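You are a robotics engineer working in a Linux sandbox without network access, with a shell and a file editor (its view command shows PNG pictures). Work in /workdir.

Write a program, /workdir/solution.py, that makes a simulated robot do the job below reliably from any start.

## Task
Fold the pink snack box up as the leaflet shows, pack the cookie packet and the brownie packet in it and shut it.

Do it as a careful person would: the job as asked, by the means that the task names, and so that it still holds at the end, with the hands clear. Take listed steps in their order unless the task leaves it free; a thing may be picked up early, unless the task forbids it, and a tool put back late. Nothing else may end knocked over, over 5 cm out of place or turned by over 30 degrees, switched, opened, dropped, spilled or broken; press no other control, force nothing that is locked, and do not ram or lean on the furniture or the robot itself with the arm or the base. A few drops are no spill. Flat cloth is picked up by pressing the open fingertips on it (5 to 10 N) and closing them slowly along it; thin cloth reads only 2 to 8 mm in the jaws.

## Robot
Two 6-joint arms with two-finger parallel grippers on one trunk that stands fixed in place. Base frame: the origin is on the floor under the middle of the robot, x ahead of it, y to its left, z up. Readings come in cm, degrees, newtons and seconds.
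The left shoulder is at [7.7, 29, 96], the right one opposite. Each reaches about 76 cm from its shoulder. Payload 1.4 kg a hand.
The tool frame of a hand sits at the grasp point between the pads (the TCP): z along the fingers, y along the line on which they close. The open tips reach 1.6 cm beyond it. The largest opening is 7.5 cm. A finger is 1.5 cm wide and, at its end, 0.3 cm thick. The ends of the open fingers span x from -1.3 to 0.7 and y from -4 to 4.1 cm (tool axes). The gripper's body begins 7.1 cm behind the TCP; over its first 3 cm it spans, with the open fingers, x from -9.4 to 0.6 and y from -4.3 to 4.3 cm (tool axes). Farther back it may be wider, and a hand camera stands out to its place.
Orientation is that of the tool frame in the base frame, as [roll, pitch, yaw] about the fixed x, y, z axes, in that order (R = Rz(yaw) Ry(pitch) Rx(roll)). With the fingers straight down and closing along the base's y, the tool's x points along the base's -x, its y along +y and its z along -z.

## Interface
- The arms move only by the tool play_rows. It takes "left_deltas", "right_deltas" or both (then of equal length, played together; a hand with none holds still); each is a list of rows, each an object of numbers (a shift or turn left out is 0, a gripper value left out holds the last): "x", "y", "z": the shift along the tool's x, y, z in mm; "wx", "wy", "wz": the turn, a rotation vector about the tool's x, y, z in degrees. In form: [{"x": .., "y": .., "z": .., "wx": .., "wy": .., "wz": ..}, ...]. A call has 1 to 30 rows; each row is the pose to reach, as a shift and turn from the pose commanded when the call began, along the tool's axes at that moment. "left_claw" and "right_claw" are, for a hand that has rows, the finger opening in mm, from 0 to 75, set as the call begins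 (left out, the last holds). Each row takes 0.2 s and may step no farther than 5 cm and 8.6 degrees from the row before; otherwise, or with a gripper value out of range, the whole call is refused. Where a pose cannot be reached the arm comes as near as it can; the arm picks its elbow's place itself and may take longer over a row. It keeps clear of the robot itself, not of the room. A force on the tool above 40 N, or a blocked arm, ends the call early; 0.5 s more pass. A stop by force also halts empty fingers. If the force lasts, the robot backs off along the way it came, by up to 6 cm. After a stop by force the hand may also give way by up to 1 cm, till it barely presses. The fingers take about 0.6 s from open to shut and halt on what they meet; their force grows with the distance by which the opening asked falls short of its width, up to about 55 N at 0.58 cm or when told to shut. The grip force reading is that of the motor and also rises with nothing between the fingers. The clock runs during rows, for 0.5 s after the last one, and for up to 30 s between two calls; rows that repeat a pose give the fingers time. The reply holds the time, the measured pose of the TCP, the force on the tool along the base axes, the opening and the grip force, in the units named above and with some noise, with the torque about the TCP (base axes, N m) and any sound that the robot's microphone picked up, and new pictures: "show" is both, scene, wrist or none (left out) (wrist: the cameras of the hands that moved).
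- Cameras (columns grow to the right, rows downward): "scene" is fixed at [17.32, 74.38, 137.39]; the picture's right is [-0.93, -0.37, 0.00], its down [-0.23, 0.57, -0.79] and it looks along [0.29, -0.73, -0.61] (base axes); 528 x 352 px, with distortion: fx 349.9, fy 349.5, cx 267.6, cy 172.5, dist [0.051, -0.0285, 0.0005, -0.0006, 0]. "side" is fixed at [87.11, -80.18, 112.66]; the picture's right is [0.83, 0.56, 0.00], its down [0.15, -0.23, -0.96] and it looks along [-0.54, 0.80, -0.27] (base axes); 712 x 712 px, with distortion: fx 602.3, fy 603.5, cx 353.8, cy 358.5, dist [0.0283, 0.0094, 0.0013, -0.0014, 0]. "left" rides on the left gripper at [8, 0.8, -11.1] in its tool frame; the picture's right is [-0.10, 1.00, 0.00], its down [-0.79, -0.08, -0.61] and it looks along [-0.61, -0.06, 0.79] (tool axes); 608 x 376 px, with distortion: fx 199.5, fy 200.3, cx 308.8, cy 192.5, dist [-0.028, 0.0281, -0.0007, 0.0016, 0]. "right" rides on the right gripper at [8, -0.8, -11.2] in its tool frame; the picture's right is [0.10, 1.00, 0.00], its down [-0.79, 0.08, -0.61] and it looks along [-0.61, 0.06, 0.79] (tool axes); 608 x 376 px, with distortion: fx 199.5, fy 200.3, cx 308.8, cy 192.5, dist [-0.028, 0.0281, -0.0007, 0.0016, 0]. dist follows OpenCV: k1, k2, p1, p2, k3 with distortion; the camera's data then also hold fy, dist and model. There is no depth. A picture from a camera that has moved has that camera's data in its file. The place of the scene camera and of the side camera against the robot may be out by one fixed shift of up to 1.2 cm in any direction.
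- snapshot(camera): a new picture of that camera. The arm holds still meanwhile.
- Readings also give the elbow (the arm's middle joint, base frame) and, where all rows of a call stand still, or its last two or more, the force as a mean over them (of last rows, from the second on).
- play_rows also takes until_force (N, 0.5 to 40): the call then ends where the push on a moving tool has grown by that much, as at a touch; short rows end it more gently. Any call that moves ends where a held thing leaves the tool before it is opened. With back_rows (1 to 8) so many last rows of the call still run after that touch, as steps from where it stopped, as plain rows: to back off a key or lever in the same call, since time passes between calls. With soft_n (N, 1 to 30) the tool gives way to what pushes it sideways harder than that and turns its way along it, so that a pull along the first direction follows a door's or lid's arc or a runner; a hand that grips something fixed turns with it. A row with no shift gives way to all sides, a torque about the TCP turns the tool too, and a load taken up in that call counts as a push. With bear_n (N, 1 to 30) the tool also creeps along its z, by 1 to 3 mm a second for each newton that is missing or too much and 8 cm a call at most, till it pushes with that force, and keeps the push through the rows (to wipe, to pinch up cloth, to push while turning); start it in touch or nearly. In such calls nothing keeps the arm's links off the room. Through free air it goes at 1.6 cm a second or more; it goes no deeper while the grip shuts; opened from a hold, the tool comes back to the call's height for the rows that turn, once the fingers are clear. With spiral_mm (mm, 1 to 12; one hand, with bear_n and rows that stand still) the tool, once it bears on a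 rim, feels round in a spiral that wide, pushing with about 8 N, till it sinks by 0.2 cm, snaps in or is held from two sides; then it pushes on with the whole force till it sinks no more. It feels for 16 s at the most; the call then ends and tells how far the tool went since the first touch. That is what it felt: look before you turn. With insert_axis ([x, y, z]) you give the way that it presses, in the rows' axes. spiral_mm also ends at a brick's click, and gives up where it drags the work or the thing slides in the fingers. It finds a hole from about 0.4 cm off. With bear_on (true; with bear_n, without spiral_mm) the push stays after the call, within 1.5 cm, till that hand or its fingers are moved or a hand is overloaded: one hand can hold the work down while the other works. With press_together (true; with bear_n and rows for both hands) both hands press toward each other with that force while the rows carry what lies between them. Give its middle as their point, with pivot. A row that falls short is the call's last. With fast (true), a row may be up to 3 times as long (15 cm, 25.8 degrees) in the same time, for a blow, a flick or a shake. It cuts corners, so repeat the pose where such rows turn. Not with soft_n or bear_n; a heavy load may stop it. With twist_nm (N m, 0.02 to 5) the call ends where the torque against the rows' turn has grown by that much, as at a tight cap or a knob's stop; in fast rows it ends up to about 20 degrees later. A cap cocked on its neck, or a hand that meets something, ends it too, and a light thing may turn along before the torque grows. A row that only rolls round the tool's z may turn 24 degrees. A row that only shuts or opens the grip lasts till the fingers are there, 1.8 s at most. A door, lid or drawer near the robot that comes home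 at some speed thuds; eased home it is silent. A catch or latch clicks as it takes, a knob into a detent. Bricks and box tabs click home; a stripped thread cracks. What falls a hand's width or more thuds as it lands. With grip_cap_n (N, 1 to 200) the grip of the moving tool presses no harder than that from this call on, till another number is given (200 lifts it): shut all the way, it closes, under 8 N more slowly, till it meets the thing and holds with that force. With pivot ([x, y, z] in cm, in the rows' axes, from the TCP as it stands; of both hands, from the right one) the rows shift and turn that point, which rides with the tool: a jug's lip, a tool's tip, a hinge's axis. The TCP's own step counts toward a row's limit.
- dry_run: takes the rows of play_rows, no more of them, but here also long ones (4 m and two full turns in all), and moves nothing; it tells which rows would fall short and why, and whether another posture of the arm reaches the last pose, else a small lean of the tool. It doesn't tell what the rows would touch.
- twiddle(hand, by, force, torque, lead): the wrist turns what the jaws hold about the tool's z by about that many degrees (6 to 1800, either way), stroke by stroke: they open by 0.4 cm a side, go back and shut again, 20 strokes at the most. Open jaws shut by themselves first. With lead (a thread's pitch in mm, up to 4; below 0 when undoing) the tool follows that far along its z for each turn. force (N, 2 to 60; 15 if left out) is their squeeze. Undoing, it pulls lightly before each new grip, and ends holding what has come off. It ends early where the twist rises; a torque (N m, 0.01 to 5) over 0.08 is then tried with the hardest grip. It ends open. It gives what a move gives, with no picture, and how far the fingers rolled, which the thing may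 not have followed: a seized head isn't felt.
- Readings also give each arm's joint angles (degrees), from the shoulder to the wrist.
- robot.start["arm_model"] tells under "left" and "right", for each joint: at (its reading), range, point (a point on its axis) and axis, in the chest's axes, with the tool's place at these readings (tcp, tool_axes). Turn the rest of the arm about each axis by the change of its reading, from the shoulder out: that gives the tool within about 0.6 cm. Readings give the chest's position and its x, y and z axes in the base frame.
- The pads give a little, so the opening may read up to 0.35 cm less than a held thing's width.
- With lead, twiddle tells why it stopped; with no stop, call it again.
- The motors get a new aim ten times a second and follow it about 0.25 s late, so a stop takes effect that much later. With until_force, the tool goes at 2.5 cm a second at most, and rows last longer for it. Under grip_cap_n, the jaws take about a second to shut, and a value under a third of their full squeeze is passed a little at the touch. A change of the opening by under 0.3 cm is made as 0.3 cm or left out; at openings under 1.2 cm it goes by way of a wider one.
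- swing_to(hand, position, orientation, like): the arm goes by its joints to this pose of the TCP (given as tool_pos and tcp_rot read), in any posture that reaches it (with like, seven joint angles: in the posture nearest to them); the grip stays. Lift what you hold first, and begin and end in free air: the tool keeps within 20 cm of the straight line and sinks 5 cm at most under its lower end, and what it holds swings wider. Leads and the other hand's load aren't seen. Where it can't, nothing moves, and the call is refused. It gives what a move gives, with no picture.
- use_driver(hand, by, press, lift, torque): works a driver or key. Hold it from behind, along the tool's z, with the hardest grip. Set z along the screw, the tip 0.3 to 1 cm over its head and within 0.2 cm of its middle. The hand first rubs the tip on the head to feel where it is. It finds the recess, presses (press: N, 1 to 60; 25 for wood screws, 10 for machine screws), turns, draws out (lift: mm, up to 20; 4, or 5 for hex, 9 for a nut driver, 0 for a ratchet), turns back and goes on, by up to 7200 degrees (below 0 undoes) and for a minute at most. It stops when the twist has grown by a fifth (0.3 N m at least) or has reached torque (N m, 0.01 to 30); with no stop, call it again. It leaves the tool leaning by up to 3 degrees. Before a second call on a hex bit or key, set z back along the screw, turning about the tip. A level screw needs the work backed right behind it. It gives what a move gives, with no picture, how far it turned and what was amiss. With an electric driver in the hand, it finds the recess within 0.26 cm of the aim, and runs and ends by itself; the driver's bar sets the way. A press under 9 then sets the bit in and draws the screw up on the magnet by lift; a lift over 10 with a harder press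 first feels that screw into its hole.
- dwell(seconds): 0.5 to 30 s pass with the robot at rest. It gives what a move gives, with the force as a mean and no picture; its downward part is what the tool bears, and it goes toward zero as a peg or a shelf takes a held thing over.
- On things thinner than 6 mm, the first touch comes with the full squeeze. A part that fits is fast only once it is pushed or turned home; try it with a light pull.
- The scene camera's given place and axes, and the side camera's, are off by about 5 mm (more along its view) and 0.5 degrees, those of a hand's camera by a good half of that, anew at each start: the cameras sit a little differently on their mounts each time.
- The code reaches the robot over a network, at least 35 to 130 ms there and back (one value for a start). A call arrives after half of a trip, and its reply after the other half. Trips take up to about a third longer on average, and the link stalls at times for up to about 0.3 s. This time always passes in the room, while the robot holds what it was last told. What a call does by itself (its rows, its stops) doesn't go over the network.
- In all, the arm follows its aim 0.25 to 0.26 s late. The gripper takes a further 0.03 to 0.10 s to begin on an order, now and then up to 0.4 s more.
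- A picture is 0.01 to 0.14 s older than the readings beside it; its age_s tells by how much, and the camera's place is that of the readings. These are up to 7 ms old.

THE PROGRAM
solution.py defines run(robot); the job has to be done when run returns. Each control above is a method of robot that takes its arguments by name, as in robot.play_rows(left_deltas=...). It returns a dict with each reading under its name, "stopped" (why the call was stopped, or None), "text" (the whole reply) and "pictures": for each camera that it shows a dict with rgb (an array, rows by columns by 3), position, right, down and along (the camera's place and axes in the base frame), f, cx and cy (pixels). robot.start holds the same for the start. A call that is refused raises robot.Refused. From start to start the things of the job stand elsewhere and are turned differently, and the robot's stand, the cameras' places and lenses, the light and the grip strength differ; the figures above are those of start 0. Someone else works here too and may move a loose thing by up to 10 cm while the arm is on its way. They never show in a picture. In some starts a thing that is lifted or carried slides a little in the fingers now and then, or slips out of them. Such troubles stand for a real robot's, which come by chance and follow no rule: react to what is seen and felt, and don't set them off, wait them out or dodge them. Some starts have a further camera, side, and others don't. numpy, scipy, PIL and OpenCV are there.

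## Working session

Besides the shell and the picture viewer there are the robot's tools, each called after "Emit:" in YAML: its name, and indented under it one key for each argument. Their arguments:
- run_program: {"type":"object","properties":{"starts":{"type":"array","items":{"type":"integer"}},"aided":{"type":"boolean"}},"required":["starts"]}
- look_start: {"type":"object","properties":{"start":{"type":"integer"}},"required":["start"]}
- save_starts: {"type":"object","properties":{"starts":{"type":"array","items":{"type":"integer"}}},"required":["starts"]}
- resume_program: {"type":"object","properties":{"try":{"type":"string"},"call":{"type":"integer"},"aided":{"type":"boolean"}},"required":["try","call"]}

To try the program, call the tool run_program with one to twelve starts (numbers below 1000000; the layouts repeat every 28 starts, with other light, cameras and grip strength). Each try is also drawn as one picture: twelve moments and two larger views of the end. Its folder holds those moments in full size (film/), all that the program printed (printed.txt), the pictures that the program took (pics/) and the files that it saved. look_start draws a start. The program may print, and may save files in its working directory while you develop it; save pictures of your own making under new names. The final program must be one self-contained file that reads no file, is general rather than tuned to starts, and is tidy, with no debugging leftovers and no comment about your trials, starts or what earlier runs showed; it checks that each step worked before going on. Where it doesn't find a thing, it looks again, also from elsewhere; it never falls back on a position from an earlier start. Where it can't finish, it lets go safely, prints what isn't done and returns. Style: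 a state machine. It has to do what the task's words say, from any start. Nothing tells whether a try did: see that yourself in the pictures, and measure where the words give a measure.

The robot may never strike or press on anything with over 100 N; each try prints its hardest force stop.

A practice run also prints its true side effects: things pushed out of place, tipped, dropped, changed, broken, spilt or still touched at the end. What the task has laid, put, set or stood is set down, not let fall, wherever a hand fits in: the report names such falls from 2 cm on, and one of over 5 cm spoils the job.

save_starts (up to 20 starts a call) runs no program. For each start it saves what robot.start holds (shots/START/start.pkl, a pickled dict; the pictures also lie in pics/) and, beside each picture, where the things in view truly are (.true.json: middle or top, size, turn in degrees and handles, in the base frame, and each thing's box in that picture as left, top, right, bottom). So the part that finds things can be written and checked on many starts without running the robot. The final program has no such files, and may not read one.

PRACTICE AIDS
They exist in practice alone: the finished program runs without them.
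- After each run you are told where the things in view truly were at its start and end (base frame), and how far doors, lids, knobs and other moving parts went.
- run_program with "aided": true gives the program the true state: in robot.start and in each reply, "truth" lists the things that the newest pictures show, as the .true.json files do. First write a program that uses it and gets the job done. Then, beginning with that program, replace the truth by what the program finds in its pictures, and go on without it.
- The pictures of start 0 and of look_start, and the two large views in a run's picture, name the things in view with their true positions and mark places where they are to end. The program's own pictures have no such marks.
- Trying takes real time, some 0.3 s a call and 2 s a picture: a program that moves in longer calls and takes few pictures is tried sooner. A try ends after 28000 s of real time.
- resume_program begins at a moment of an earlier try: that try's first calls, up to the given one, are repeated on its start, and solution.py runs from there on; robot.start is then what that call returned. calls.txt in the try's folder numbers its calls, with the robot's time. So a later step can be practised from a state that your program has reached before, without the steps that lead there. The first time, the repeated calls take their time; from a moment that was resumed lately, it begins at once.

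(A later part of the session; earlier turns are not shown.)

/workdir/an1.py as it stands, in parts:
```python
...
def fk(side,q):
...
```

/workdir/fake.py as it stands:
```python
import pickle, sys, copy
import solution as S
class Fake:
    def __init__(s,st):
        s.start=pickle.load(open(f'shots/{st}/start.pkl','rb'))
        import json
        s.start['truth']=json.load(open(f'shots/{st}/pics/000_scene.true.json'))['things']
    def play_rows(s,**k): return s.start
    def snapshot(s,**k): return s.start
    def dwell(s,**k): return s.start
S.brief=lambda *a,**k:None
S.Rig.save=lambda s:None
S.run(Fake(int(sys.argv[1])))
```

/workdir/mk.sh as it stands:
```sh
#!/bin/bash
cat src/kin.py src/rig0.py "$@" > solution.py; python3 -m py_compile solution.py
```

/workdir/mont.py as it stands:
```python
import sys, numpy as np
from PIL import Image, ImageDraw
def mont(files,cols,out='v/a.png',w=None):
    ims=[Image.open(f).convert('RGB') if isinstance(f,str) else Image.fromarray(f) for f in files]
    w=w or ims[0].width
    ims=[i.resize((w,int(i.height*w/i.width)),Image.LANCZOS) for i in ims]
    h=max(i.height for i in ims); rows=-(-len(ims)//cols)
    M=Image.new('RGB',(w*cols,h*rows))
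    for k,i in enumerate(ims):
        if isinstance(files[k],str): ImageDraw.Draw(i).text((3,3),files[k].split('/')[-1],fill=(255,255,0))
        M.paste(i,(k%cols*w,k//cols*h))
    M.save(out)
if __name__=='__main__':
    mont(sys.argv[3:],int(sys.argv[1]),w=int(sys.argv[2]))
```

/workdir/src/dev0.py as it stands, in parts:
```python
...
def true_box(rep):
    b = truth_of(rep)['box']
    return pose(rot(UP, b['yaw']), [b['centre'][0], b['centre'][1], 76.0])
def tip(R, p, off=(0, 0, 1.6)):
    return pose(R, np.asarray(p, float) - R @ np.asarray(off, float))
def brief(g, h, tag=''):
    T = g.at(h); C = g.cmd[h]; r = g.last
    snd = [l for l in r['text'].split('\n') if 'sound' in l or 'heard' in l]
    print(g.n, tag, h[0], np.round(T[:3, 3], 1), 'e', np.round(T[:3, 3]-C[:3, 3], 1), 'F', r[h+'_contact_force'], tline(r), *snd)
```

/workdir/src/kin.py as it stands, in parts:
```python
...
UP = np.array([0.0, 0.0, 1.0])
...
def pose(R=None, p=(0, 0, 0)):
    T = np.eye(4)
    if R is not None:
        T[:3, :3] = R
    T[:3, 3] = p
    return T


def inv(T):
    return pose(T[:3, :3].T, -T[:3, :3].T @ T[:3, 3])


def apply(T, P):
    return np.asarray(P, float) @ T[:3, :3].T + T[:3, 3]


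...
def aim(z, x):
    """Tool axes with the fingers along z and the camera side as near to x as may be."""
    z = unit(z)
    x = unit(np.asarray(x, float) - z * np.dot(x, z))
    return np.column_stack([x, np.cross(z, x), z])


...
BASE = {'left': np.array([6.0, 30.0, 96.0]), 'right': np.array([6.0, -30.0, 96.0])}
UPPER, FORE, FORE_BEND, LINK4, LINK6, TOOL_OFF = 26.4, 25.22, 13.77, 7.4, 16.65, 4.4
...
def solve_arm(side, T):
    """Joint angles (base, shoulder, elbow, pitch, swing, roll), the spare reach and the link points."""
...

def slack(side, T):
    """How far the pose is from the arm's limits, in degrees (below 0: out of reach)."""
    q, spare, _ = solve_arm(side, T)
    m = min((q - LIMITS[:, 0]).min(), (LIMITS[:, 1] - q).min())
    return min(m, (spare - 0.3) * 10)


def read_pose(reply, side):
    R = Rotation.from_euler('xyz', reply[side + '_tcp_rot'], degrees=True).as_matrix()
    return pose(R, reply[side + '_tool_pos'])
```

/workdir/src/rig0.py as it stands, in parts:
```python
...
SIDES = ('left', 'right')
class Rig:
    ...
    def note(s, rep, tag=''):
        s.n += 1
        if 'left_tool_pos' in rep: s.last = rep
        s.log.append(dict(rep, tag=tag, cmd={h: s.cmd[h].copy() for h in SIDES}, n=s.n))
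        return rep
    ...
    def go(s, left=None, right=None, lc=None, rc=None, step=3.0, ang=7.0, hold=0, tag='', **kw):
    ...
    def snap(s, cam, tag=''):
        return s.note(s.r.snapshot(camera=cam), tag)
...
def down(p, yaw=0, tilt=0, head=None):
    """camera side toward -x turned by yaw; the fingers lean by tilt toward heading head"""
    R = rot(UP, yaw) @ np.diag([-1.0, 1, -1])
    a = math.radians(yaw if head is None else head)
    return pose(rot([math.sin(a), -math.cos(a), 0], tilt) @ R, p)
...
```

```bash
cd /workdir; cat >> src/dev0.py <<'E'
import builtins
_out = open('out.txt', 'w') if 'runs' in os.getcwd() else None
def print(*a, **k):
    builtins.print(*a, file=_out, flush=True)
E
cat > e2.py <<'E'
def exp(g):
    B = true_box(g.r.start); Rb = B[:3,:3]
    W = lambda *p: apply(B, p)
    D = lambda *v: Rb @ np.array(v, float)
    Rr = aim(D(-0.7,0.1,-0.7), D(0,0,-1))
    g.go(right=tip(Rr, W(7,2,5)), rc=0, hold=1); brief(g,'right')
    for z in (0.5,-1.0,-2,-3):
        g.go(right=tip(Rr, W(7,2,z)), step=1, hold=1); brief(g,'right',z)
    lean = math.radians(25)
    Rl = aim(D(0,math.sin(lean),-math.cos(lean)), D(-1,0,0))
    sgn = 1 if Rl[2,1] < 0 else -1
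    off = (-0.3, sgn*3.75, 1.6)
    X=-6
    g.go(left=tip(Rl, W(X,-13,5), off), lc=75, hold=1); brief(g,'left')
    for z in (0.5,-0.5,-1,-1.5,-2):
        g.go(left=tip(Rl, W(X,-13,z), off), step=1, hold=1); brief(g,'left',z)
    g.snap('left')
    for y in (-12,-11,-10.5,-10,-9.5):
        g.go(left=tip(Rl, W(X,y,-1.2), off), step=0.3, hold=1); brief(g,'left',y)
    g.snap('left')
    def arc(a, r): return tip(Rl, W(X,-6.15-r*math.cos(math.radians(a)), r*math.sin(math.radians(a))), off)
    for a in (0,10,20,30,45):
        g.go(left=arc(a,3.5), step=0.3, hold=1); brief(g,'left',a)
    g.snap('left')
    for top in (70,100,130):
        g.go(left=[arc(a,3.5) for a in range(45,top+1,5)], step=1, hold=1); brief(g,'left',top)
        g.go(left=[arc(a,4.0) for a in range(top,14,-5)], step=1, hold=1); brief(g,'left','back')
        g.note(g.r.dwell(seconds=5)); brief(g,'left','dwell')
    g.snap('scene')
E
./mk.sh src/dev0.py e2.py; python3 fake.py 21; cat > last.sh <<'E'
#!/bin/bash
ls -d /workdir/runs/* | tail -1
E
chmod +x last.sh
```

```text
(no output)
```

Emit:
run_program:
  starts: [21]
  aided: true

```text
start 21: the program ran to its end; ended at 76 s after 34 calls; force stops 0; side effects: snack box is still touched; picture: runs/005_start21/film.png
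truly, at the start (base frame, cm): pink snack box middle [37.5, 7.9, 76.1], turned -97.0 degrees; cookie packet middle [48.5, -13.7, 77.6], turned -103.0 degrees; pink snack box inside top [37.9, 7.9, 76.3], turned -97.0 degrees; brownie packet middle [46.4, -22.2, 77.6], turned -103.0 degrees; pink snack box front wall middle [28.8, 9.0, 76.1], turned to 0.0 degrees (shut 90.0, open 0.0); pink snack box right front ear middle [27.6, -2.2, 76.1], turned to -0.0 degrees (shut 90.0, open 0.0); pink snack box left front ear middle [30.2, 20.1, 76.1], turned to -0.0 degrees (shut 90.0, open 0.0); pink snack box right outer wall middle [36.1, -3.5, 76.1], turned to 0.0 degrees (shut 90.0, open 0.0); pink snack box right wall top middle [35.8, -6.4, 76.1], turned to 0.0 degrees (shut 90.0, open 0.0); pink snack box left outer wall middle [38.8, 19.4, 76.1], turned to 0.0 degrees (shut 90.0, open 0.0); pink snack box right inner wall middle [35.4, -9.4, 76.1], turned to 0.0 degrees (shut 90.0, open 0.0); pink snack box back wall middle [46.2, 6.9, 76.1], turned to -0.0 degrees (shut 90.0, open 0.0); pink snack box left wall top middle [39.2, 22.3, 76.1], turned to 0.0 degrees (shut 90.0, open 0.0); pink snack box right back ear middle [44.8, -4.2, 76.1], turned to 0.0 degrees (shut 90.0, open 0.0); pink snack box left inner wall middle [39.5, 25.2, 76.1], turned to 0.0 degrees (shut 90.0, open 0.0); pink snack box left back ear middle [47.4, 18.0, 76.1], turned to 0.0 degrees (shut 90.0, open 0.0)
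truly, at the end (base frame, cm): pink snack box middle [37.7, 8.2, 76.1], turned -97.0 degrees; cookie packet middle [48.5, -13.7, 77.6], turned -103.0 degrees; pink snack box inside top [38.1, 8.2, 76.3], turned -97.0 degrees; brownie packet middle [46.4, -22.2, 77.6], turned -103.0 degrees; pink snack box right outer wall middle [36.3, -3.2, 76.1], turned to 0.0 degrees (shut 90.0, open 0.0); pink snack box right back ear middle [45.0, -3.9, 76.2], turned to 0.0 degrees (shut 90.0, open 0.0); pink snack box front wall middle [29.0, 9.3, 76.2], turned to 0.0 degrees (shut 90.0, open 0.0); pink snack box back wall middle [46.4, 7.2, 76.1], turned to 0.0 degrees (shut 90.0, open 0.0); pink snack box left front ear middle [30.4, 20.4, 76.2], turned to -0.0 degrees (shut 90.0, open 0.0); pink snack box right wall top middle [36.0, -6.1, 76.2], turned to -0.0 degrees (shut 90.0, open 0.0); pink snack box left outer wall middle [39.0, 19.7, 76.2], turned to 0.0 degrees (shut 90.0, open 0.0); pink snack box right inner wall middle [35.6, -9.1, 76.2], turned to -0.0 degrees (shut 90.0, open 0.0); pink snack box left wall top middle [39.4, 22.6, 76.2], turned to -0.0 degrees (shut 90.0, open 0.0); pink snack box right front ear middle [27.7, -1.9, 76.2], turned to 0.0 degrees (shut 90.0, open 0.0); pink snack box right lid wing middle [54.0, -3.4, 76.2], turned to 0.0 degrees (shut 90.0, open 0.0); pink snack box lid middle [55.0, 6.2, 76.2], turned to -0.0 degrees (shut 90.0, open 0.0)
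truly, parts that move: pink snack box front wall turns from 90 (shut) to 0 (open) degrees: 0 at the start, 0 to 0 on the way, 0 at the end; pink snack box right front ear turns from 90 (shut) to 0 (open) degrees: -0 at the start, -0 to -0 on the way, 0 at the end; pink snack box left front ear turns from 90 (shut) to 0 (open) degrees: -0 at the start, -0 to -0 on the way, -0 at the end; pink snack box right outer wall turns from 90 (shut) to 0 (open) degrees: 0 at the start, 0 to 0 on the way, 0 at the end; pink snack box right wall top turns from 90 (shut) to 0 (open) degrees: 0 at the start, 0 to 0 on the way, -0 at the end; pink snack box left outer wall turns from 90 (shut) to 0 (open) degrees: 0 at the start, 0 to 0 on the way, 0 at the end; pink snack box right inner wall turns from 90 (shut) to 0 (open) degrees: 0 at the start, 0 to 0 on the way, -0 at the end; pink snack box back wall turns from 90 (shut) to 0 (open) degrees: -0 at the start, -0 to -0 on the way, 0 at the end
```

```bash
cd /workdir; R=$(./last.sh); cat $R/out.txt | sed 's/box .* t0//'; python3 mont.py 2 700 $(ls $R/pics/*.png | tail -4)
```

```text
1  r [38.  -1.1 82.1] e [-0.3 -0.7 -0. ] F [-2.5, -1.9, 1.0]  
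2 0.5 r [38.8 -0.5 78.4] e [ 0.5 -0.1  0.8] F [1.1, -0.3, 2.1]  
3 -1.0 r [39.1 -0.1 78. ] e [0.8 0.3 1.9] F [-1.4, -2.9, 8.3]  
4 -2 r [40.1  0.9 77.9] e [1.8 1.3 2.8] F [-1.2, -1.0, 5.5]  
5 -3 r [40.8  1.5 77.9] e [2.5 1.9 3.7] F [-0.7, -1.9, 7.5]  
6  l [27.7 15.5 83.8] e [-0.4  0.1 -0.2] F [2.1, -1.9, -0.1]  
7 0.5 l [28.1 15.1 80. ] e [-0.  -0.3  0.4] F [-1.2, -0.1, 1.9]  
8 -0.5 l [28.  15.2 78.9] e [-0.  -0.2  0.4] F [-0.1, -0.6, 1.9]  
9 -1 l [28.1 15.1 78.7] e [ 0.  -0.3  0.7] F [-3.4, 0.8, 8.8]  
10 -1.5 l [28.1 15.1 78.7] e [ 0.  -0.3  1.1] F [-5.3, -0.1, 16.1]  
11 -2 l [28.1 15.  78.6] e [ 0.  -0.4  1.6] F [-9.7, -0.8, 24.5]  
13 -12 l [28.2 15.  78.6] e [-0.9 -0.2  0.8] F [-11.0, -0.2, 18.4]  
14 -11 l [28.3 15.  78.5] e [-1.7 -0.1  0.7] F [-15.2, -0.9, 24.7]  
15 -10.5 l [28.4 15.  78.5] e [-2.2 -0.1  0.6] F [-16.4, -1.7, 25.6]  
16 -10 l [28.4 15.  78.5] e [-2.6 -0.1  0.6] F [-16.9, -1.2, 27.7]  
17 -9.5 l [28.5 15.  78.4] e [-3.  -0.   0.6] F [-17.5, -1.8, 28.9]  
19 0 l [28.5 15.  78.4] e [-2.9 -0.  -0.6] F [-11.4, -3.3, 12.7]  
20 10 l [30.7 15.4 79.2] e [-0.7  0.4 -0.5] F [0.3, -0.6, -0.3]  
21 20 l [30.9 15.2 79.5] e [-0.7  0.3 -0.7] F [-0.4, -1.2, -2.3]  
22 30 l [31.2 15.2 80. ] e [-0.6  0.2 -0.8] F [0.2, -0.2, -2.0]  
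23 45 l [31.8 15.  80.7] e [-0.6  0.2 -0.8] F [0.5, -0.2, -1.7]  
25 70 l [33.2 15.  81.6] e [-0.5  0.3 -0.7] F [-0.1, 0.3, -1.5]  
26 back l [31.2 14.8 80.4] e [ 0.2 -0.3  0.3] F [0.7, 0.8, 2.1]  
27 dwell l [31.2 14.8 80.3] e [ 0.2 -0.3  0.3] F [1.1, 1.1, 1.0]  
28 100 l [35.2 14.6 82.6] e [-0.3  0.1  0.1] F [-2.3, 1.5, 0.4]  
29 back l [31.4 14.7 80.5] e [ 0.3 -0.3  0.4] F [0.3, -0.3, 2.5]  
30 dwell l [31.3 14.8 80.5] e [ 0.3 -0.3  0.4] F [0.9, -0.7, 1.6]  
31 130 l [36.6 14.8 81.8] e [-0.5  0.5  0.1] F [-3.0, 0.3, 1.3]  
32 back l [31.3 14.7 80.5] e [ 0.3 -0.3  0.4] F [1.6, 0.6, 1.6]  
33 dwell l [31.3 14.7 80.5] e [ 0.2 -0.3  0.4] F [0.9, 0.4, 2.2]  
```

View /workdir/v/a.png

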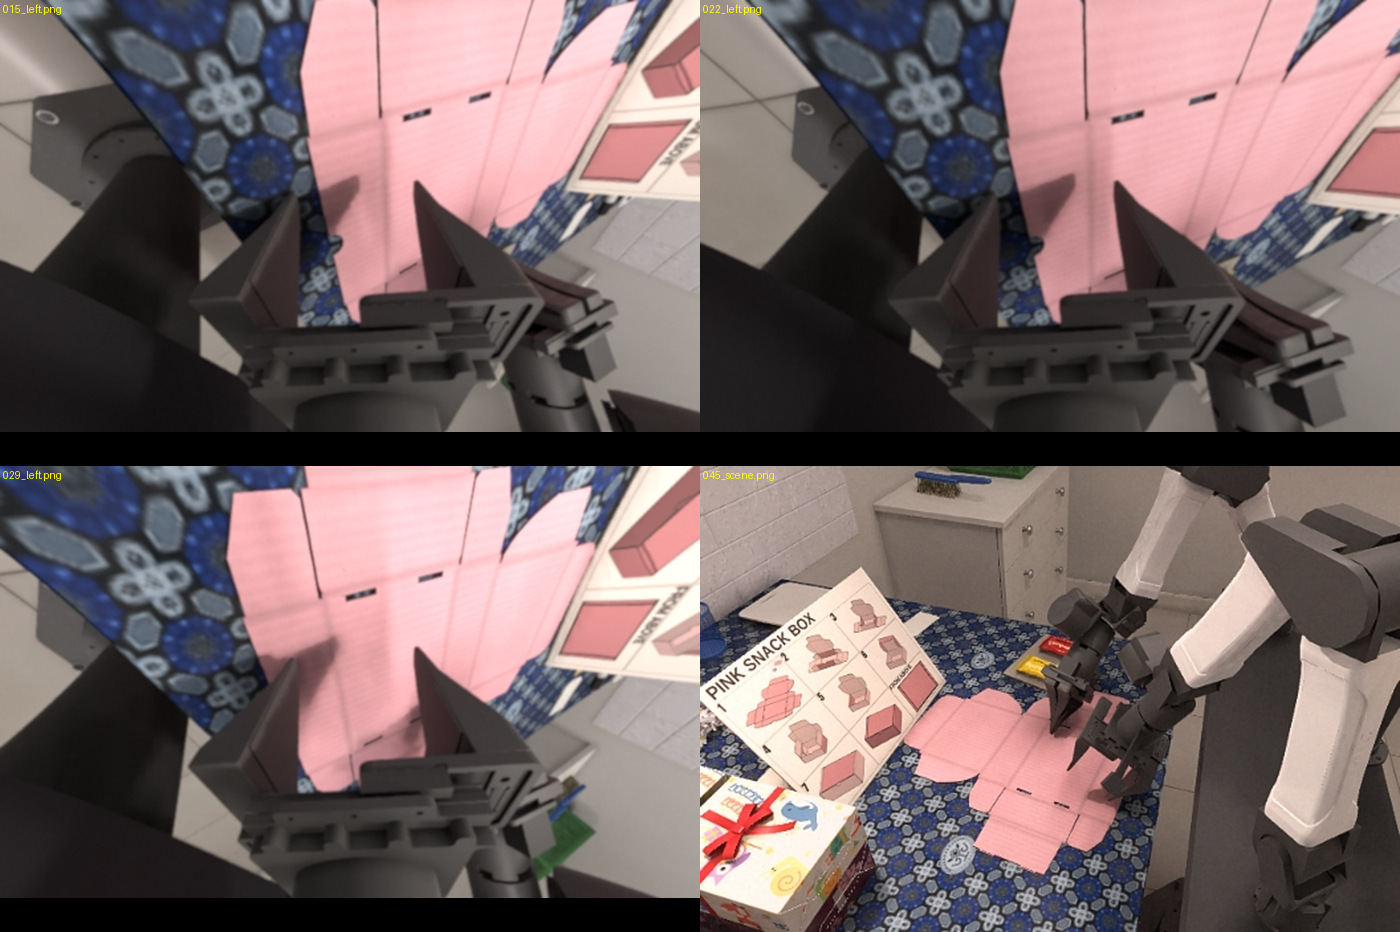

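```bash
cd /workdir; python3 - <<'E'
from an1 import *
L=pickle.load(open('runs/005_start21/log.pkl','rb'))
for h,idx in (('left',range(5,33)),('right',[0,1,2,3,4,10,20,32])):
  for i in idx:
    r=L[i]
    if h+'_tool_pos' not in r: continue
    q=solve_arm(h,read_pose(r,h))[0]; qc=solve_arm(h,r['cmd'][h])[0]; T,J=fk(h,q)
    print(h[0],i+1,'dq',np.round(q-qc,1),'tau',np.round(J.T@np.r_[r[h+'_contact_force'],r[h+'_wrist_torque']],1))
print(L[10]['text']); print(L[26]['text'][:300]); print(L[11].keys())
E
```

```text
l 6 dq [-0.1  0.5 -0.5  1.4 -0.6 -1.4] tau [-0.1 -0.3 -1.  -0.6 -0.1  0.1]
l 7 dq [-0.1 -1.1 -0.6  1.3 -0.5 -0.6] tau [-0.2 -0.3 -0.1  0.1 -0.  -0. ]
l 8 dq [-0.1 -1.1 -0.4  1.2 -0.5 -0.7] tau [-0.2 -0.5 -0.5 -0.2 -0.   0. ]
l 9 dq [-0.1 -1.6 -0.6  1.9 -0.4 -0.4] tau [-0.3 -1.4 -0.2  0.4  0.2 -0. ]
l 10 dq [-0.5 -2.7 -0.9  3.3  0.2 -0.3] tau [-0.7 -2.7 -1.   0.5  0.3  0. ]
l 11 dq [-0.9 -3.8 -1.1  4.8  0.8 -0.4] tau [-1.5 -4.1 -1.4  0.8  0.2 -0.1]
l 13 dq [-1.6 -2.7  0.   3.5 -0.1 -1.4] tau [-1.5 -2.7  0.1  1.2 -0.2 -0.3]
l 14 dq [-1.9 -3.4  0.2  5.5 -1.5 -1.9] tau [-2.1 -3.6  0.1  1.8 -0.5 -0.5]
l 15 dq [-2.2 -3.5  0.1  6.7 -2.1 -2.4] tau [-2.5 -3.7  0.2  2.  -0.7 -0.6]
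l 16 dq [-2.4 -3.8  0.1  7.9 -2.6 -2.9] tau [-2.4 -4.1  0.2  2.2 -0.7 -0.6]
l 17 dq [-2.4 -3.9  0.1  8.9 -3.5 -3.1] tau [-2.7 -4.3  0.1  2.3 -0.8 -0.7]
l 19 dq [-1.9 -1.1  0.3  5.7 -4.1 -2.6] tau [-2.2 -1.7  0.4  1.3 -1.2 -0.6]
l 20 dq [ 0.   0.1  0.7  0.8 -1.  -0.2] tau [-0.1 -0.  -0.2 -0.1 -0.1 -0. ]
l 21 dq [-0.1  0.6  0.9 -0.3 -0.9 -0.2] tau [-0.4  0.5  0.2 -0.  -0.4 -0.1]
l 22 dq [-0.1  0.9  0.9 -0.6 -0.9 -0.2] tau [-0.   0.5  0.3  0.  -0.2 -0. ]
l 23 dq [-0.3  1.   0.8 -0.6 -0.5 -0.3] tau [ 0.   0.3  0.1 -0.1 -0.1 -0. ]
l 25 dq [-0.3  0.7  1.1 -0.8  0.1 -0.3] tau [ 0.1  0.4  0.4  0.1 -0.1 -0.1]
l 26 dq [ 0.4 -0.6 -0.4  0.5 -0.9  0.6] tau [ 0.3 -0.5 -0.4 -0.   0.3  0.1]
l 27 dq [ 0.4 -0.6 -0.4  0.4 -0.9  0.6] tau [ 0.4 -0.2 -0.1  0.   0.3  0.1]
l 28 dq [-0.4 -0.8  1.1 -0.6  0.6 -0.4] tau [ 0.1  0.2  0.9  0.5  0.1 -0.1]
l 29 dq [ 0.5 -0.8 -0.6  0.7 -1.   0.7] tau [-0.1 -0.7 -0.7 -0.2  0.1  0.1]
l 30 dq [ 0.5 -0.7 -0.7  0.8 -1.   0.7] tau [-0.1 -0.6 -0.8 -0.3  0.   0.1]
l 31 dq [-0.2 -0.9  1.   0.7  0.5 -0.2] tau [-0.3 -0.   0.7  0.5 -0.1 -0.1]
l 32 dq [ 0.4 -0.8 -0.7  0.8 -1.   0.6] tau [ 0.4 -0.5 -0.6 -0.2  0.3  0.1]
l 33 dq [ 0.4 -0.7 -0.7  0.8 -0.9  0.6] tau [ 0.2 -0.6 -0.5 -0.1  0.2  0.1]
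r 1 dq [-0.2 -1.   1.1  0.7 -1.   0.8] tau [0.1 0.1 0.9 0.6 0.1 0.1]
r 2 dq [-0.2 -1.1 -0.5  1.  -0.9  0.5] tau [-0.5 -0.9 -0.8 -0.3 -0.1  0. ]
r 3 dq [-0.1 -2.7 -0.5  1.4 -0.5  0.5] tau [-0.6 -2.9 -1.1 -0.4  0.2  0.1]
r 4 dq [-0.1 -2.6 -0.7 -2.5  0.3  0.5] tau [-0.  -2.1 -0.9 -0.4  0.2  0.1]
r 5 dq [-0.1 -3.1 -0.7 -4.7  0.7  0.5] tau [-0.5 -3.  -1.5 -0.7  0.2  0. ]
r 11 dq [-0.  -3.  -0.8 -4.8  0.7  0.5] tau [-0.3 -2.9 -1.5 -0.8  0.2 -0. ]
r 21 dq [ 0.  -2.9 -0.8 -5.   0.8  0.4] tau [ 0.2 -2.9 -1.5 -0.7  0.4  0.1]
r 33 dq [ 0.2 -2.7 -1.  -5.1  0.8  0.4] tau [ 0.2 -2.9 -1.7 -0.8  0.3  0.1]
time: 19.2
left_tool_pos: [28.08, 15.05, 78.64]
left_tcp_rot: [154.4, -0.3, 82.7]
left_contact_force: [-9.7, -0.8, 24.5]
left_wrist_torque: [0.07, 1.04, 0.15]
left_gripper_width: 7.49
left_grip_force: 0.1
left_joint angles: [52.1, 11.8, 0.0, 149.3, 0.4, 107.9, -48.3]
left_elbow: [10.49, 24.22, 121.78]
right_tool_pos: [40.82, 1.6, 77.83]
right_tcp_rot: [-172.4, 52.0, -99.3]
right_contact_force: [-0.6, -1.3, 7.0]
right_wrist_torque: [0.02, -0.01, -0.01]
right_gripper_width: 0.0
right_grip_force: 39.9
right_joint angles: [35.1, 37.0, 0.0, 121.2, -24.6, 62.3, -29.8]
right_elbow: [20.6, -19.7, 117.1]
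left joints allow a turn about the tool's z of: [10.0, -50.0]
chest position: [-0.05, 0.0, 95.99]
chest axes: [[1.0, 0.0, 0.0006], [0.0, 1.0, 0.0002], [-0.0006, -0.0002, 1.0]]
time: 45.5
left_tool_pos: [31.21, 14.79, 80.34]
left_tcp_rot: [155.1, 0.8, 82.5]
left_contact_force: [1.1, 1.1, 1.0]
left_mean force: [0.54, 0.34, 1.71]
left_wrist_torque: [0.02, 0.06, -0.04]
left_gripper_width: 7.49
left_grip_force: 0.0
left_joint angles: [46.2, 10.9, 0.0, 143.4, 5.3, 104.7, -53.8]
dict_keys(['stopped', 'text', 'taken', 'truth', 'pictures', 'tag', 'cmd', 'n'])
```

```bash
cd /workdir; python3 - <<'E'
s=open('src/kin.py').read()
s=s.replace('''def slack(''','''def forward(side, q):
    """Tool pose at these joint angles, and the Jacobian there (metres and radians)."""
    a, q2, q3, q4, q5, q6 = np.radians(q)
    r = np.array([math.cos(a), math.sin(a), 0.0])
    n = np.array([-r[1], r[0], 0.0])
    S = BASE[side] + 2.0 * r
    E = S + UPPER * (math.sin(q2) * r + math.cos(q2) * UP)
    b = q2 + q3 - math.radians(FORE_BEND)
    P = E + FORE * (math.sin(b) * r + math.cos(b) * UP)
    dip = q2 + q3 + q4 - math.pi / 2
    d = math.cos(dip) * r - math.sin(dip) * UP
    W = P + LINK4 * d
    z = math.sin(q5) * d - math.cos(q5) * n
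    x0 = np.cross(n, d)
    x = math.cos(q6) * x0 + math.sin(q6) * np.cross(z, x0)
    T = pose(np.column_stack([x, np.cross(z, x), z]), W + TOOL_OFF * x + LINK6 * z)
    axes = np.array([UP, n, n, n, -x0, z])
    points = np.array([BASE[side], S, E, P, W, W])
    return T, np.vstack([np.cross(axes, T[:3, 3] - points).T / 100, axes.T])


def slack(''')
open('src/kin.py','w').write(s)
s=open('src/rig0.py').read()
s=s.replace("n=s.n))","n=s.n, wall=time.time()))")
open('src/rig0.py','w').write(s)
E
cat > e3.py <<'E'
def exp(g):
    B = true_box(g.r.start); Rb = B[:3,:3]
    rng = np.random.default_rng(int(B[0,3]*10))
    def ok(h,T):
        q,sp,L = solve_arm(h,T)
        return slack(h,T)>8 and q[2]<140 and L[3][0]>24
    for h in SIDES:
        o = 'right' if h=='left' else 'left'
        sg = 1 if h=='left' else -1
        g.go(**{o: down((28,-sg*42,97))})
        n=0
        while n<14:
            p = apply(B,(rng.uniform(-10,10), rng.uniform(-6,14), rng.uniform(6,17)))
            hd = math.degrees(math.atan2(p[1]-sg*30,p[0]-6))
            T = down(p, hd+rng.uniform(-95,95), rng.uniform(0,45), hd+rng.uniform(-70,70))
            if not ok(h,T): continue
            cam = apply(T,(8,0,-11)); look = T[:3,:3]@np.array([-0.3,0,0.95]); hit = apply(inv(B), cam+look*(76-cam[2])/look[2])
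            if abs(hit[0])>12 or not -8<hit[1]<16 or cam[2]<88: continue
            q0 = solve_arm(h,g.cmd[h])[0]; q1 = solve_arm(h,T)[0]
            path = [forward(h,q0+(q1-q0)*s)[0] for s in np.linspace(0,1,int(np.abs(q1-q0).max()/5)+3)[1:]]
            if min(P[2,3] for P in path)<81.5 or not all(ok(h,P) for P in path[3:]): continue
            n+=1
            g.go(**{h:path, h[0]+'c': [75,0,30][n%3]}, hold=1, tag='big', step=4, ang=8); g.snap(h,'cal')
            if n%2==0:
                for k in (1,1,-1):
                    d = np.sign(rng.normal(size=6))*2.2 if k==1 else -d
                    q1 = q1+d*np.array([1,0.8,0.8,1,1,1])
                    T=forward(h,q1)[0]
                    if T[2,3]<80.5: q1=q1-d*np.array([1,0.8,0.8,1,1,1]); continue
                    g.go(**{h:T}, step=0.7, hold=1, tag='small')
                g.snap(h,'cal2')
    # look at the left fingers from the right camera
    g.go(right=down((30,-25,100),60,30))
    for yaw,w in ((-20,0),(-110,0),(-110,40)):
        g.go(left=down((38,4,90),yaw), lc=w)
        Rr = aim([0,1,0.25],[0,0,-1]); cam = np.array([38,-13.0,92.0])
        Rr = aim([0,1,0.45],[0,0,-1]); cam = np.array([38,-15.0,87.5])
        g.go(right=pose(Rr, cam - Rr@np.array([8,-0.8,-11.2])), rc=75, hold=1); g.snap('right','fing')
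E
./mk.sh src/dev0.py e3.py; python3 fake.py 21; python3 fake.py 25
```

```text
!! slack right  -69.2 (array([   9.  ,   48.04,  128.36, -157.23,  154.25,   68.9 ]), 23.712800175706313)
!! slack right  -69.2 (array([   9.  ,   48.04,  128.36, -157.23,  154.25,   68.9 ]), 23.71280017570632)
!! slack right  -69.2 (array([   9.  ,   48.04,  128.36, -157.23,  154.25,   68.9 ]), 23.71280017570632)
!! slack right  -69.2 (array([   9.  ,   48.04,  128.36, -157.23,  154.25,   68.9 ]), 23.71280017570632)
!! slack right  -69.2 (array([   9.  ,   48.04,  128.36, -157.23,  154.25,   68.9 ]), 23.71280017570632)
!! slack right  -69.2 (array([   9.  ,   48.04,  128.36, -157.23,  154.25,   68.9 ]), 23.71280017570632)
```

```bash
cd /workdir; python3 - <<'E'
s=open('e3.py').read()
s=s[:s.index('    # look at the left fingers')]
s+='''    c = g.r.start['pictures']['side']
    if abs(B[0,3]-38.4)<0.2:
        g.go(right=down((30,-30,100)))
        for yaw,w in ((-56+90,0),(-56,0),(-56,40)):
            g.go(right=down((48,-48,98),yaw), rc=w, hold=2); g.snap('side','fing')
'''
open('e3.py','w').write(s)
E
./mk.sh src/dev0.py e3.py; python3 fake.py 21; python3 fake.py 25; python3 fake.py 0
```

```text
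!! slack right  -17.6 (array([-18.8 ,  60.59,  13.77, 105.64,  90.  , -52.8 ]), -1.4357959202124917)
!! slack right  -33.7 (array([-25.96,  61.23,  13.77, 105.  ,  90.  ,  30.04]), -2.510929553499814)
!! slack right  -28.1 (array([-25.96,  61.23,  13.77, 105.  ,  90.  ,  30.04]), -2.510929553499814)
```

Emit:
run_program:
  starts: [0,21,25]
  aided: true

```text
start 0: the program ran to its end; ended at 187 s after 121 calls; force stops 0; side effects: none; picture: runs/006_start0/film.png
truly, at the start (base frame, cm): pink snack box middle [38.4, 19.1, 76.1], turned -75.0 degrees; cookie packet middle [48.2, -19.8, 77.6], turned 12.0 degrees; pink snack box inside top [38.8, 19.2, 76.3], turned -75.0 degrees; brownie packet middle [56.8, -17.9, 77.6], turned 12.0 degrees; pink snack box front wall middle [30.0, 16.8, 76.1], turned to 0.0 degrees (shut 90.0, open 0.0); pink snack box right front ear middle [33.0, 6.0, 76.1], turned to -0.0 degrees (shut 90.0, open 0.0); pink snack box right outer wall middle [41.5, 8.1, 76.1], turned to 0.0 degrees (shut 90.0, open 0.0); pink snack box left front ear middle [27.1, 27.7, 76.1], turned to -0.0 degrees (shut 90.0, open 0.0); pink snack box right wall top middle [42.3, 5.2, 76.1], turned to 0.0 degrees (shut 90.0, open 0.0); pink snack box left outer wall middle [35.4, 30.2, 76.1], turned to 0.0 degrees (shut 90.0, open 0.0); pink snack box right inner wall middle [43.0, 2.3, 76.1], turned to 0.0 degrees (shut 90.0, open 0.0); pink snack box back wall middle [46.9, 21.5, 76.1], turned to -0.0 degrees (shut 90.0, open 0.0); pink snack box left wall top middle [34.6, 33.1, 76.1], turned to 0.0 degrees (shut 90.0, open 0.0); pink snack box right back ear middle [49.8, 10.6, 76.1], turned to 0.0 degrees (shut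 90.0, open 0.0); pink snack box left inner wall middle [33.8, 35.9, 76.1], turned to 0.0 degrees (shut 90.0, open 0.0); pink snack box left back ear middle [43.8, 32.2, 76.1], turned to 0.0 degrees (shut 90.0, open 0.0)
truly, at the end (base frame, cm): pink snack box middle [38.4, 19.1, 76.1], turned -75.0 degrees; cookie packet middle [48.2, -19.8, 77.6], turned 12.0 degrees; pink snack box inside top [38.8, 19.2, 76.3], turned -75.0 degrees; brownie packet middle [56.8, -17.9, 77.6], turned 12.0 degrees; pink snack box left inner wall middle [33.8, 35.9, 76.1], turned to 0.0 degrees (shut 90.0, open 0.0); pink snack box left wall top middle [34.6, 33.1, 76.1], turned to 0.0 degrees (shut 90.0, open 0.0); pink snack box left outer wall middle [35.4, 30.2, 76.1], turned to 0.0 degrees (shut 90.0, open 0.0); pink snack box left front ear middle [27.1, 27.7, 76.1], turned to -0.0 degrees (shut 90.0, open 0.0); pink snack box left back ear middle [43.8, 32.2, 76.1], turned to 0.0 degrees (shut 90.0, open 0.0); pink snack box front wall middle [30.0, 16.8, 76.1], turned to 0.0 degrees (shut 90.0, open 0.0); pink snack box left lid wing middle [52.9, 33.1, 76.1], turned to 0.0 degrees (shut 90.0, open 0.0); snack board middle [52.5, -18.8, 76.3], turned 12.0 degrees; pink snack box back wall middle [46.9, 21.5, 76.1], turned to -0.0 degrees (shut 90.0, open 0.0); pink snack box lid middle [55.3, 23.8, 76.1], turned to -0.0 degrees (shut 90.0, open 0.0); pink snack box right front ear middle [33.0, 6.0, 76.1], turned to -0.0 degrees (shut 90.0, open 0.0); pink snack box right outer wall middle [41.5, 8.1, 76.1], turned to 0.0 degrees (shut 90.0, open 0.0)
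truly, parts that move: pink snack box front wall turns from 90 (shut) to 0 (open) degrees: 0 at the start, 0 to 0 on the way, 0 at the end; pink snack box right front ear turns from 90 (shut) to 0 (open) degrees: -0 at the start, -0 to -0 on the way, -0 at the end; pink snack box right outer wall turns from 90 (shut) to 0 (open) degrees: 0 at the start, 0 to 0 on the way, 0 at the end; pink snack box left front ear turns from 90 (shut) to 0 (open) degrees: -0 at the start, -0 to -0 on the way, -0 at the end; pink snack box right wall top turns from 90 (shut) to 0 (open) degrees: 0 at the start, 0 to 0 on the way, 0 at the end; pink snack box left outer wall turns from 90 (shut) to 0 (open) degrees: 0 at the start, 0 to 0 on the way, 0 at the end; pink snack box right inner wall turns from 90 (shut) to 0 (open) degrees: 0 at the start, 0 to 0 on the way, 0 at the end; pink snack box back wall turns from 90 (shut) to 0 (open) degrees: -0 at the start, -0 to -0 on the way, -0 at the end

start 21: the program ran to its end; ended at 187 s after 114 calls; force stops 0; side effects: none; picture: runs/006_start21/film.png
truly, at the start (base frame, cm): pink snack box middle [37.5, 7.9, 76.1], turned -97.0 degrees; cookie packet middle [48.5, -13.7, 77.6], turned -103.0 degrees; pink snack box inside top [37.9, 7.9, 76.3], turned -97.0 degrees; brownie packet middle [46.4, -22.2, 77.6], turned -103.0 degrees; pink snack box front wall middle [28.8, 9.0, 76.1], turned to 0.0 degrees (shut 90.0, open 0.0); pink snack box right front ear middle [27.6, -2.2, 76.1], turned to -0.0 degrees (shut 90.0, open 0.0); pink snack box left front ear middle [30.2, 20.1, 76.1], turned to -0.0 degrees (shut 90.0, open 0.0); pink snack box right outer wall middle [36.1, -3.5, 76.1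], turned to 0.0 degrees (shut 90.0, open 0.0); pink snack box right wall top middle [35.8, -6.4, 76.1], turned to 0.0 degrees (shut 90.0, open 0.0); pink snack box left outer wall middle [38.8, 19.4, 76.1], turned to 0.0 degrees (shut 90.0, open 0.0); pink snack box right inner wall middle [35.4, -9.4, 76.1], turned to 0.0 degrees (shut 90.0, open 0.0); pink snack box back wall middle [46.2, 6.9, 76.1], turned to -0.0 degrees (shut 90.0, open 0.0); pink snack box left wall top middle [39.2, 22.3, 76.1], turned to 0.0 degrees (shut 90.0, open 0.0); pink snack box right back ear middle [44.8, -4.2, 76.1], turned to 0.0 degrees (shut 90.0, open 0.0); pink snack box left inner wall middle [39.5, 25.2, 76.1], turned to 0.0 degrees (shut 90.0, open 0.0); pink snack box left back ear middle [47.4, 18.0, 76.1], turned to 0.0 degrees (shut 90.0, open 0.0)
truly, at the end (base frame, cm): pink snack box middle [37.5, 7.9, 76.1], turned -97.0 degrees; cookie packet middle [48.5, -13.7, 77.6], turned -103.0 degrees; pink snack box inside top [37.9, 7.9, 76.3], turned -97.0 degrees; brownie packet middle [46.4, -22.2, 77.6], turned -103.0 degrees; pink snack box right outer wall middle [36.1, -3.5, 76.1], turned to 0.0 degrees (shut 90.0, open 0.0); pink snack box right wall top middle [35.8, -6.4, 76.1], turned to 0.0 degrees (shut 90.0, open 0.0); pink snack box right front ear middle [27.6, -2.2, 76.1], turned to -0.0 degrees (shut 90.0, open 0.0); pink snack box front wall middle [28.8, 9.0, 76.1], turned to 0.0 degrees (shut 90.0, open 0.0); pink snack box right back ear middle [44.8, -4.2, 76.1], turned to 0.0 degrees (shut 90.0, open 0.0); pink snack box back wall middle [46.2, 6.9, 76.1], turned to -0.0 degrees (shut 90.0, open 0.0); pink snack box right inner wall middle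 [35.4, -9.4, 76.1], turned to 0.0 degrees (shut 90.0, open 0.0); pink snack box left outer wall middle [38.8, 19.4, 76.1], turned to 0.0 degrees (shut 90.0, open 0.0); pink snack box left front ear middle [30.2, 20.1, 76.1], turned to -0.0 degrees (shut 90.0, open 0.0); pink snack box right lid wing middle [53.9, -3.7, 76.1], turned to 0.0 degrees (shut 90.0, open 0.0); pink snack box lid middle [54.8, 5.9, 76.1], turned to 0.0 degrees (shut 90.0, open 0.0); pink snack box left back ear middle [47.4, 18.0, 76.1], turned to 0.0 degrees (shut 90.0, open 0.0)
truly, parts that move: pink snack box front wall turns from 90 (shut) to 0 (open) degrees: 0 at the start, 0 to 0 on the way, 0 at the end; pink snack box right front ear turns from 90 (shut) to 0 (open) degrees: -0 at the start, -0 to -0 on the way, -0 at the end; pink snack box left front ear turns from 90 (shut) to 0 (open) degrees: -0 at the start, -0 to -0 on the way, -0 at the end; pink snack box right outer wall turns from 90 (shut) to 0 (open) degrees: 0 at the start, 0 to 0 on the way, 0 at the end; pink snack box right wall top turns from 90 (shut) to 0 (open) degrees: 0 at the start, 0 to 0 on the way, 0 at the end; pink snack box left outer wall turns from 90 (shut) to 0 (open) degrees: 0 at the start, 0 to 0 on the way, 0 at the end; pink snack box right inner wall turns from 90 (shut) to 0 (open) degrees: 0 at the start, 0 to 0 on the way, 0 at the end; pink snack box back wall turns from 90 (shut) to 0 (open) degrees: -0 at the start, -0 to -0 on the way, -0 at the end

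start 25: the program ran to its end; ended at 218 s after 118 calls; force stops 0; side effects: none; picture: runs/006_start25/film.png
truly, at the start (base frame, cm): pink snack box middle [45.2, 7.1, 76.1], turned -106.0 degrees; cookie packet middle [60.1, -20.4, 77.6], turned -130.0 degrees; pink snack box inside top [45.6, 7.0, 76.3], turned -106.0 degrees; brownie packet middle [54.5, -27.2, 77.6], turned -130.0 degrees; pink snack box front wall middle [36.8, 9.5, 76.1], turned to 0.0 degrees (shut 90.0, open 0.0); pink snack box right front ear middle [33.8, -1.3, 76.1], turned to -0.0 degrees (shut 90.0, open 0.0); pink snack box left front ear middle [39.9, 20.3, 76.1], turned to -0.0 degrees (shut 90.0, open 0.0); pink snack box right outer wall middle [42.1, -3.9, 76.1], turned to 0.0 degrees (shut 90.0, open 0.0); pink snack box right wall top middle [41.2, -6.8, 76.1], turned to 0.0 degrees (shut 90.0, open 0.0); pink snack box left outer wall middle [48.3, 18.2, 76.1], turned to 0.0 degrees (shut 90.0, open 0.0); pink snack box right inner wall middle [40.4, -9.6, 76.1], turned to 0.0 degrees (shut 90.0, open 0.0); pink snack box left wall top middle [49.2, 21.1, 76.1], turned to 0.0 degrees (shut 90.0, open 0.0); pink snack box back wall middle [53.7, 4.7, 76.1], turned to -0.0 degrees (shut 90.0, open 0.0); pink snack box left inner wall middle [50.0, 23.9, 76.1], turned to 0.0 degrees (shut 90.0, open 0.0); pink snack box right back ear middle [50.5, -6.0, 76.1], turned to 0.0 degrees (shut 90.0, open 0.0); pink snack box left back ear middle [56.6, 15.5, 76.1], turned to 0.0 degrees (shut 90.0, open 0.0)
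truly, at the end (base frame, cm): pink snack box middle [45.2, 7.1, 76.1], turned -106.0 degrees; cookie packet middle [60.1, -20.4, 77.6], turned -130.0 degrees; pink snack box inside top [45.6, 7.0, 76.3], turned -106.0 degrees; brownie packet middle [54.5, -27.2, 77.6], turned -130.0 degrees; pink snack box right outer wall middle [42.1, -3.9, 76.1], turned to 0.0 degrees (shut 90.0, open 0.0); pink snack box right wall top middle [41.2, -6.8, 76.1], turned to 0.0 degrees (shut 90.0, open 0.0); pink snack box right back ear middle [50.5, -6.0, 76.1], turned to 0.0 degrees (shut 90.0, open 0.0); pink snack box right inner wall middle [40.4, -9.6, 76.1], turned to 0.0 degrees (shut 90.0, open 0.0); pink snack box back wall middle [53.7, 4.7, 76.1], turned to -0.0 degrees (shut 90.0, open 0.0); pink snack box right front ear middle [33.8, -1.3, 76.1], turned to -0.0 degrees (shut 90.0, open 0.0); pink snack box front wall middle [36.8, 9.5, 76.1], turned to 0.0 degrees (shut 90.0, open 0.0); pink snack box right lid wing middle [59.5, -7.0, 76.1], turned to 0.0 degrees (shut 90.0, open 0.0); pink snack box lid middle [62.0, 2.4, 76.1], turned to -0.0 degrees (shut 90.0, open 0.0); pink snack box left outer wall middle [48.3, 18.2, 76.1], turned to 0.0 degrees (shut 90.0, open 0.0); pink snack box left back ear middle [56.6, 15.5, 76.1], turned to 0.0 degrees (shut 90.0, open 0.0); pink snack box left front ear middle [39.9, 20.3, 76.1], turned to -0.0 degrees (shut 90.0, open 0.0)
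truly, parts that move: pink snack box front wall turns from 90 (shut) to 0 (open) degrees: 0 at the start, 0 to 0 on the way, 0 at the end; pink snack box right front ear turns from 90 (shut) to 0 (open) degrees: -0 at the start, -0 to -0 on the way, -0 at the end; pink snack box left front ear turns from 90 (shut) to 0 (open) degrees: -0 at the start, -0 to -0 on the way, -0 at the end; pink snack box right outer wall turns from 90 (shut) to 0 (open) degrees: 0 at the start, 0 to 0 on the way, 0 at the end; pink snack box right wall top turns from 90 (shut) to 0 (open) degrees: 0 at the start, 0 to 0 on the way, 0 at the end; pink snack box left outer wall turns from 90 (shut) to 0 (open) degrees: 0 at the start, 0 to 0 on the way, 0 at the end; pink snack box right inner wall turns from 90 (shut) to 0 (open) degrees: 0 at the start, 0 to 0 on the way, 0 at the end; pink snack box left wall top turns from 90 (shut) to 0 (open) degrees: 0 at the start, 0 to 0 on the way, 0 at the end
```

```bash
cd /workdir; ls -d runs/*; cat runs/00[678]*/out.txt; python3 - <<'E'
import pickle,glob,numpy as np
for R in sorted(glob.glob('runs/00[678]*')):
    L=pickle.load(open(R+'/log.pkl','rb')); w=np.array([r['wall'] for r in L]); d=np.diff(w); tg=np.array([r['tag'] for r in L[1:]])
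    print(R,w[0]%10000,w[-1]-w[0],{t:round(d[tg==t].mean(),2) for t in set(tg)})
E
```

```text
runs/003_start0
runs/004_start21
runs/005_start21
runs/006_start0
runs/006_start21
runs/006_start25
!! slack right  -17.6 (array([-18.8 ,  60.59,  13.77, 105.64,  90.  , -52.8 ]), -1.4357959202124917)
!! slack right  -33.7 (array([-25.96,  61.23,  13.77, 105.  ,  90.  ,  30.04]), -2.510929553499814)
!! slack right  -28.1 (array([-25.96,  61.23,  13.77, 105.  ,  90.  ,  30.04]), -2.510929553499814)
runs/006_start0 2792.458694934845 278.19207310676575 {np.str_(''): np.float64(2.06), np.str_('cal'): np.float64(1.84), np.str_('big'): np.float64(3.69), np.str_('small'): np.float64(1.9), np.str_('fing'): np.float64(2.62), np.str_('cal2'): np.float64(1.69)}
runs/006_start21 2790.1956272125244 264.3440730571747 {np.str_(''): np.float64(3.76), np.str_('cal'): np.float64(1.65), np.str_('big'): np.float64(3.88), np.str_('small'): np.float64(1.99), np.str_('cal2'): np.float64(1.45)}
runs/006_start25 2787.8247475624084 287.2619369029999 {np.str_(''): np.float64(5.57), np.str_('cal'): np.float64(1.59), np.str_('big'): np.float64(4.19), np.str_('small'): np.float64(1.96), np.str_('cal2'): np.float64(1.47)}
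```

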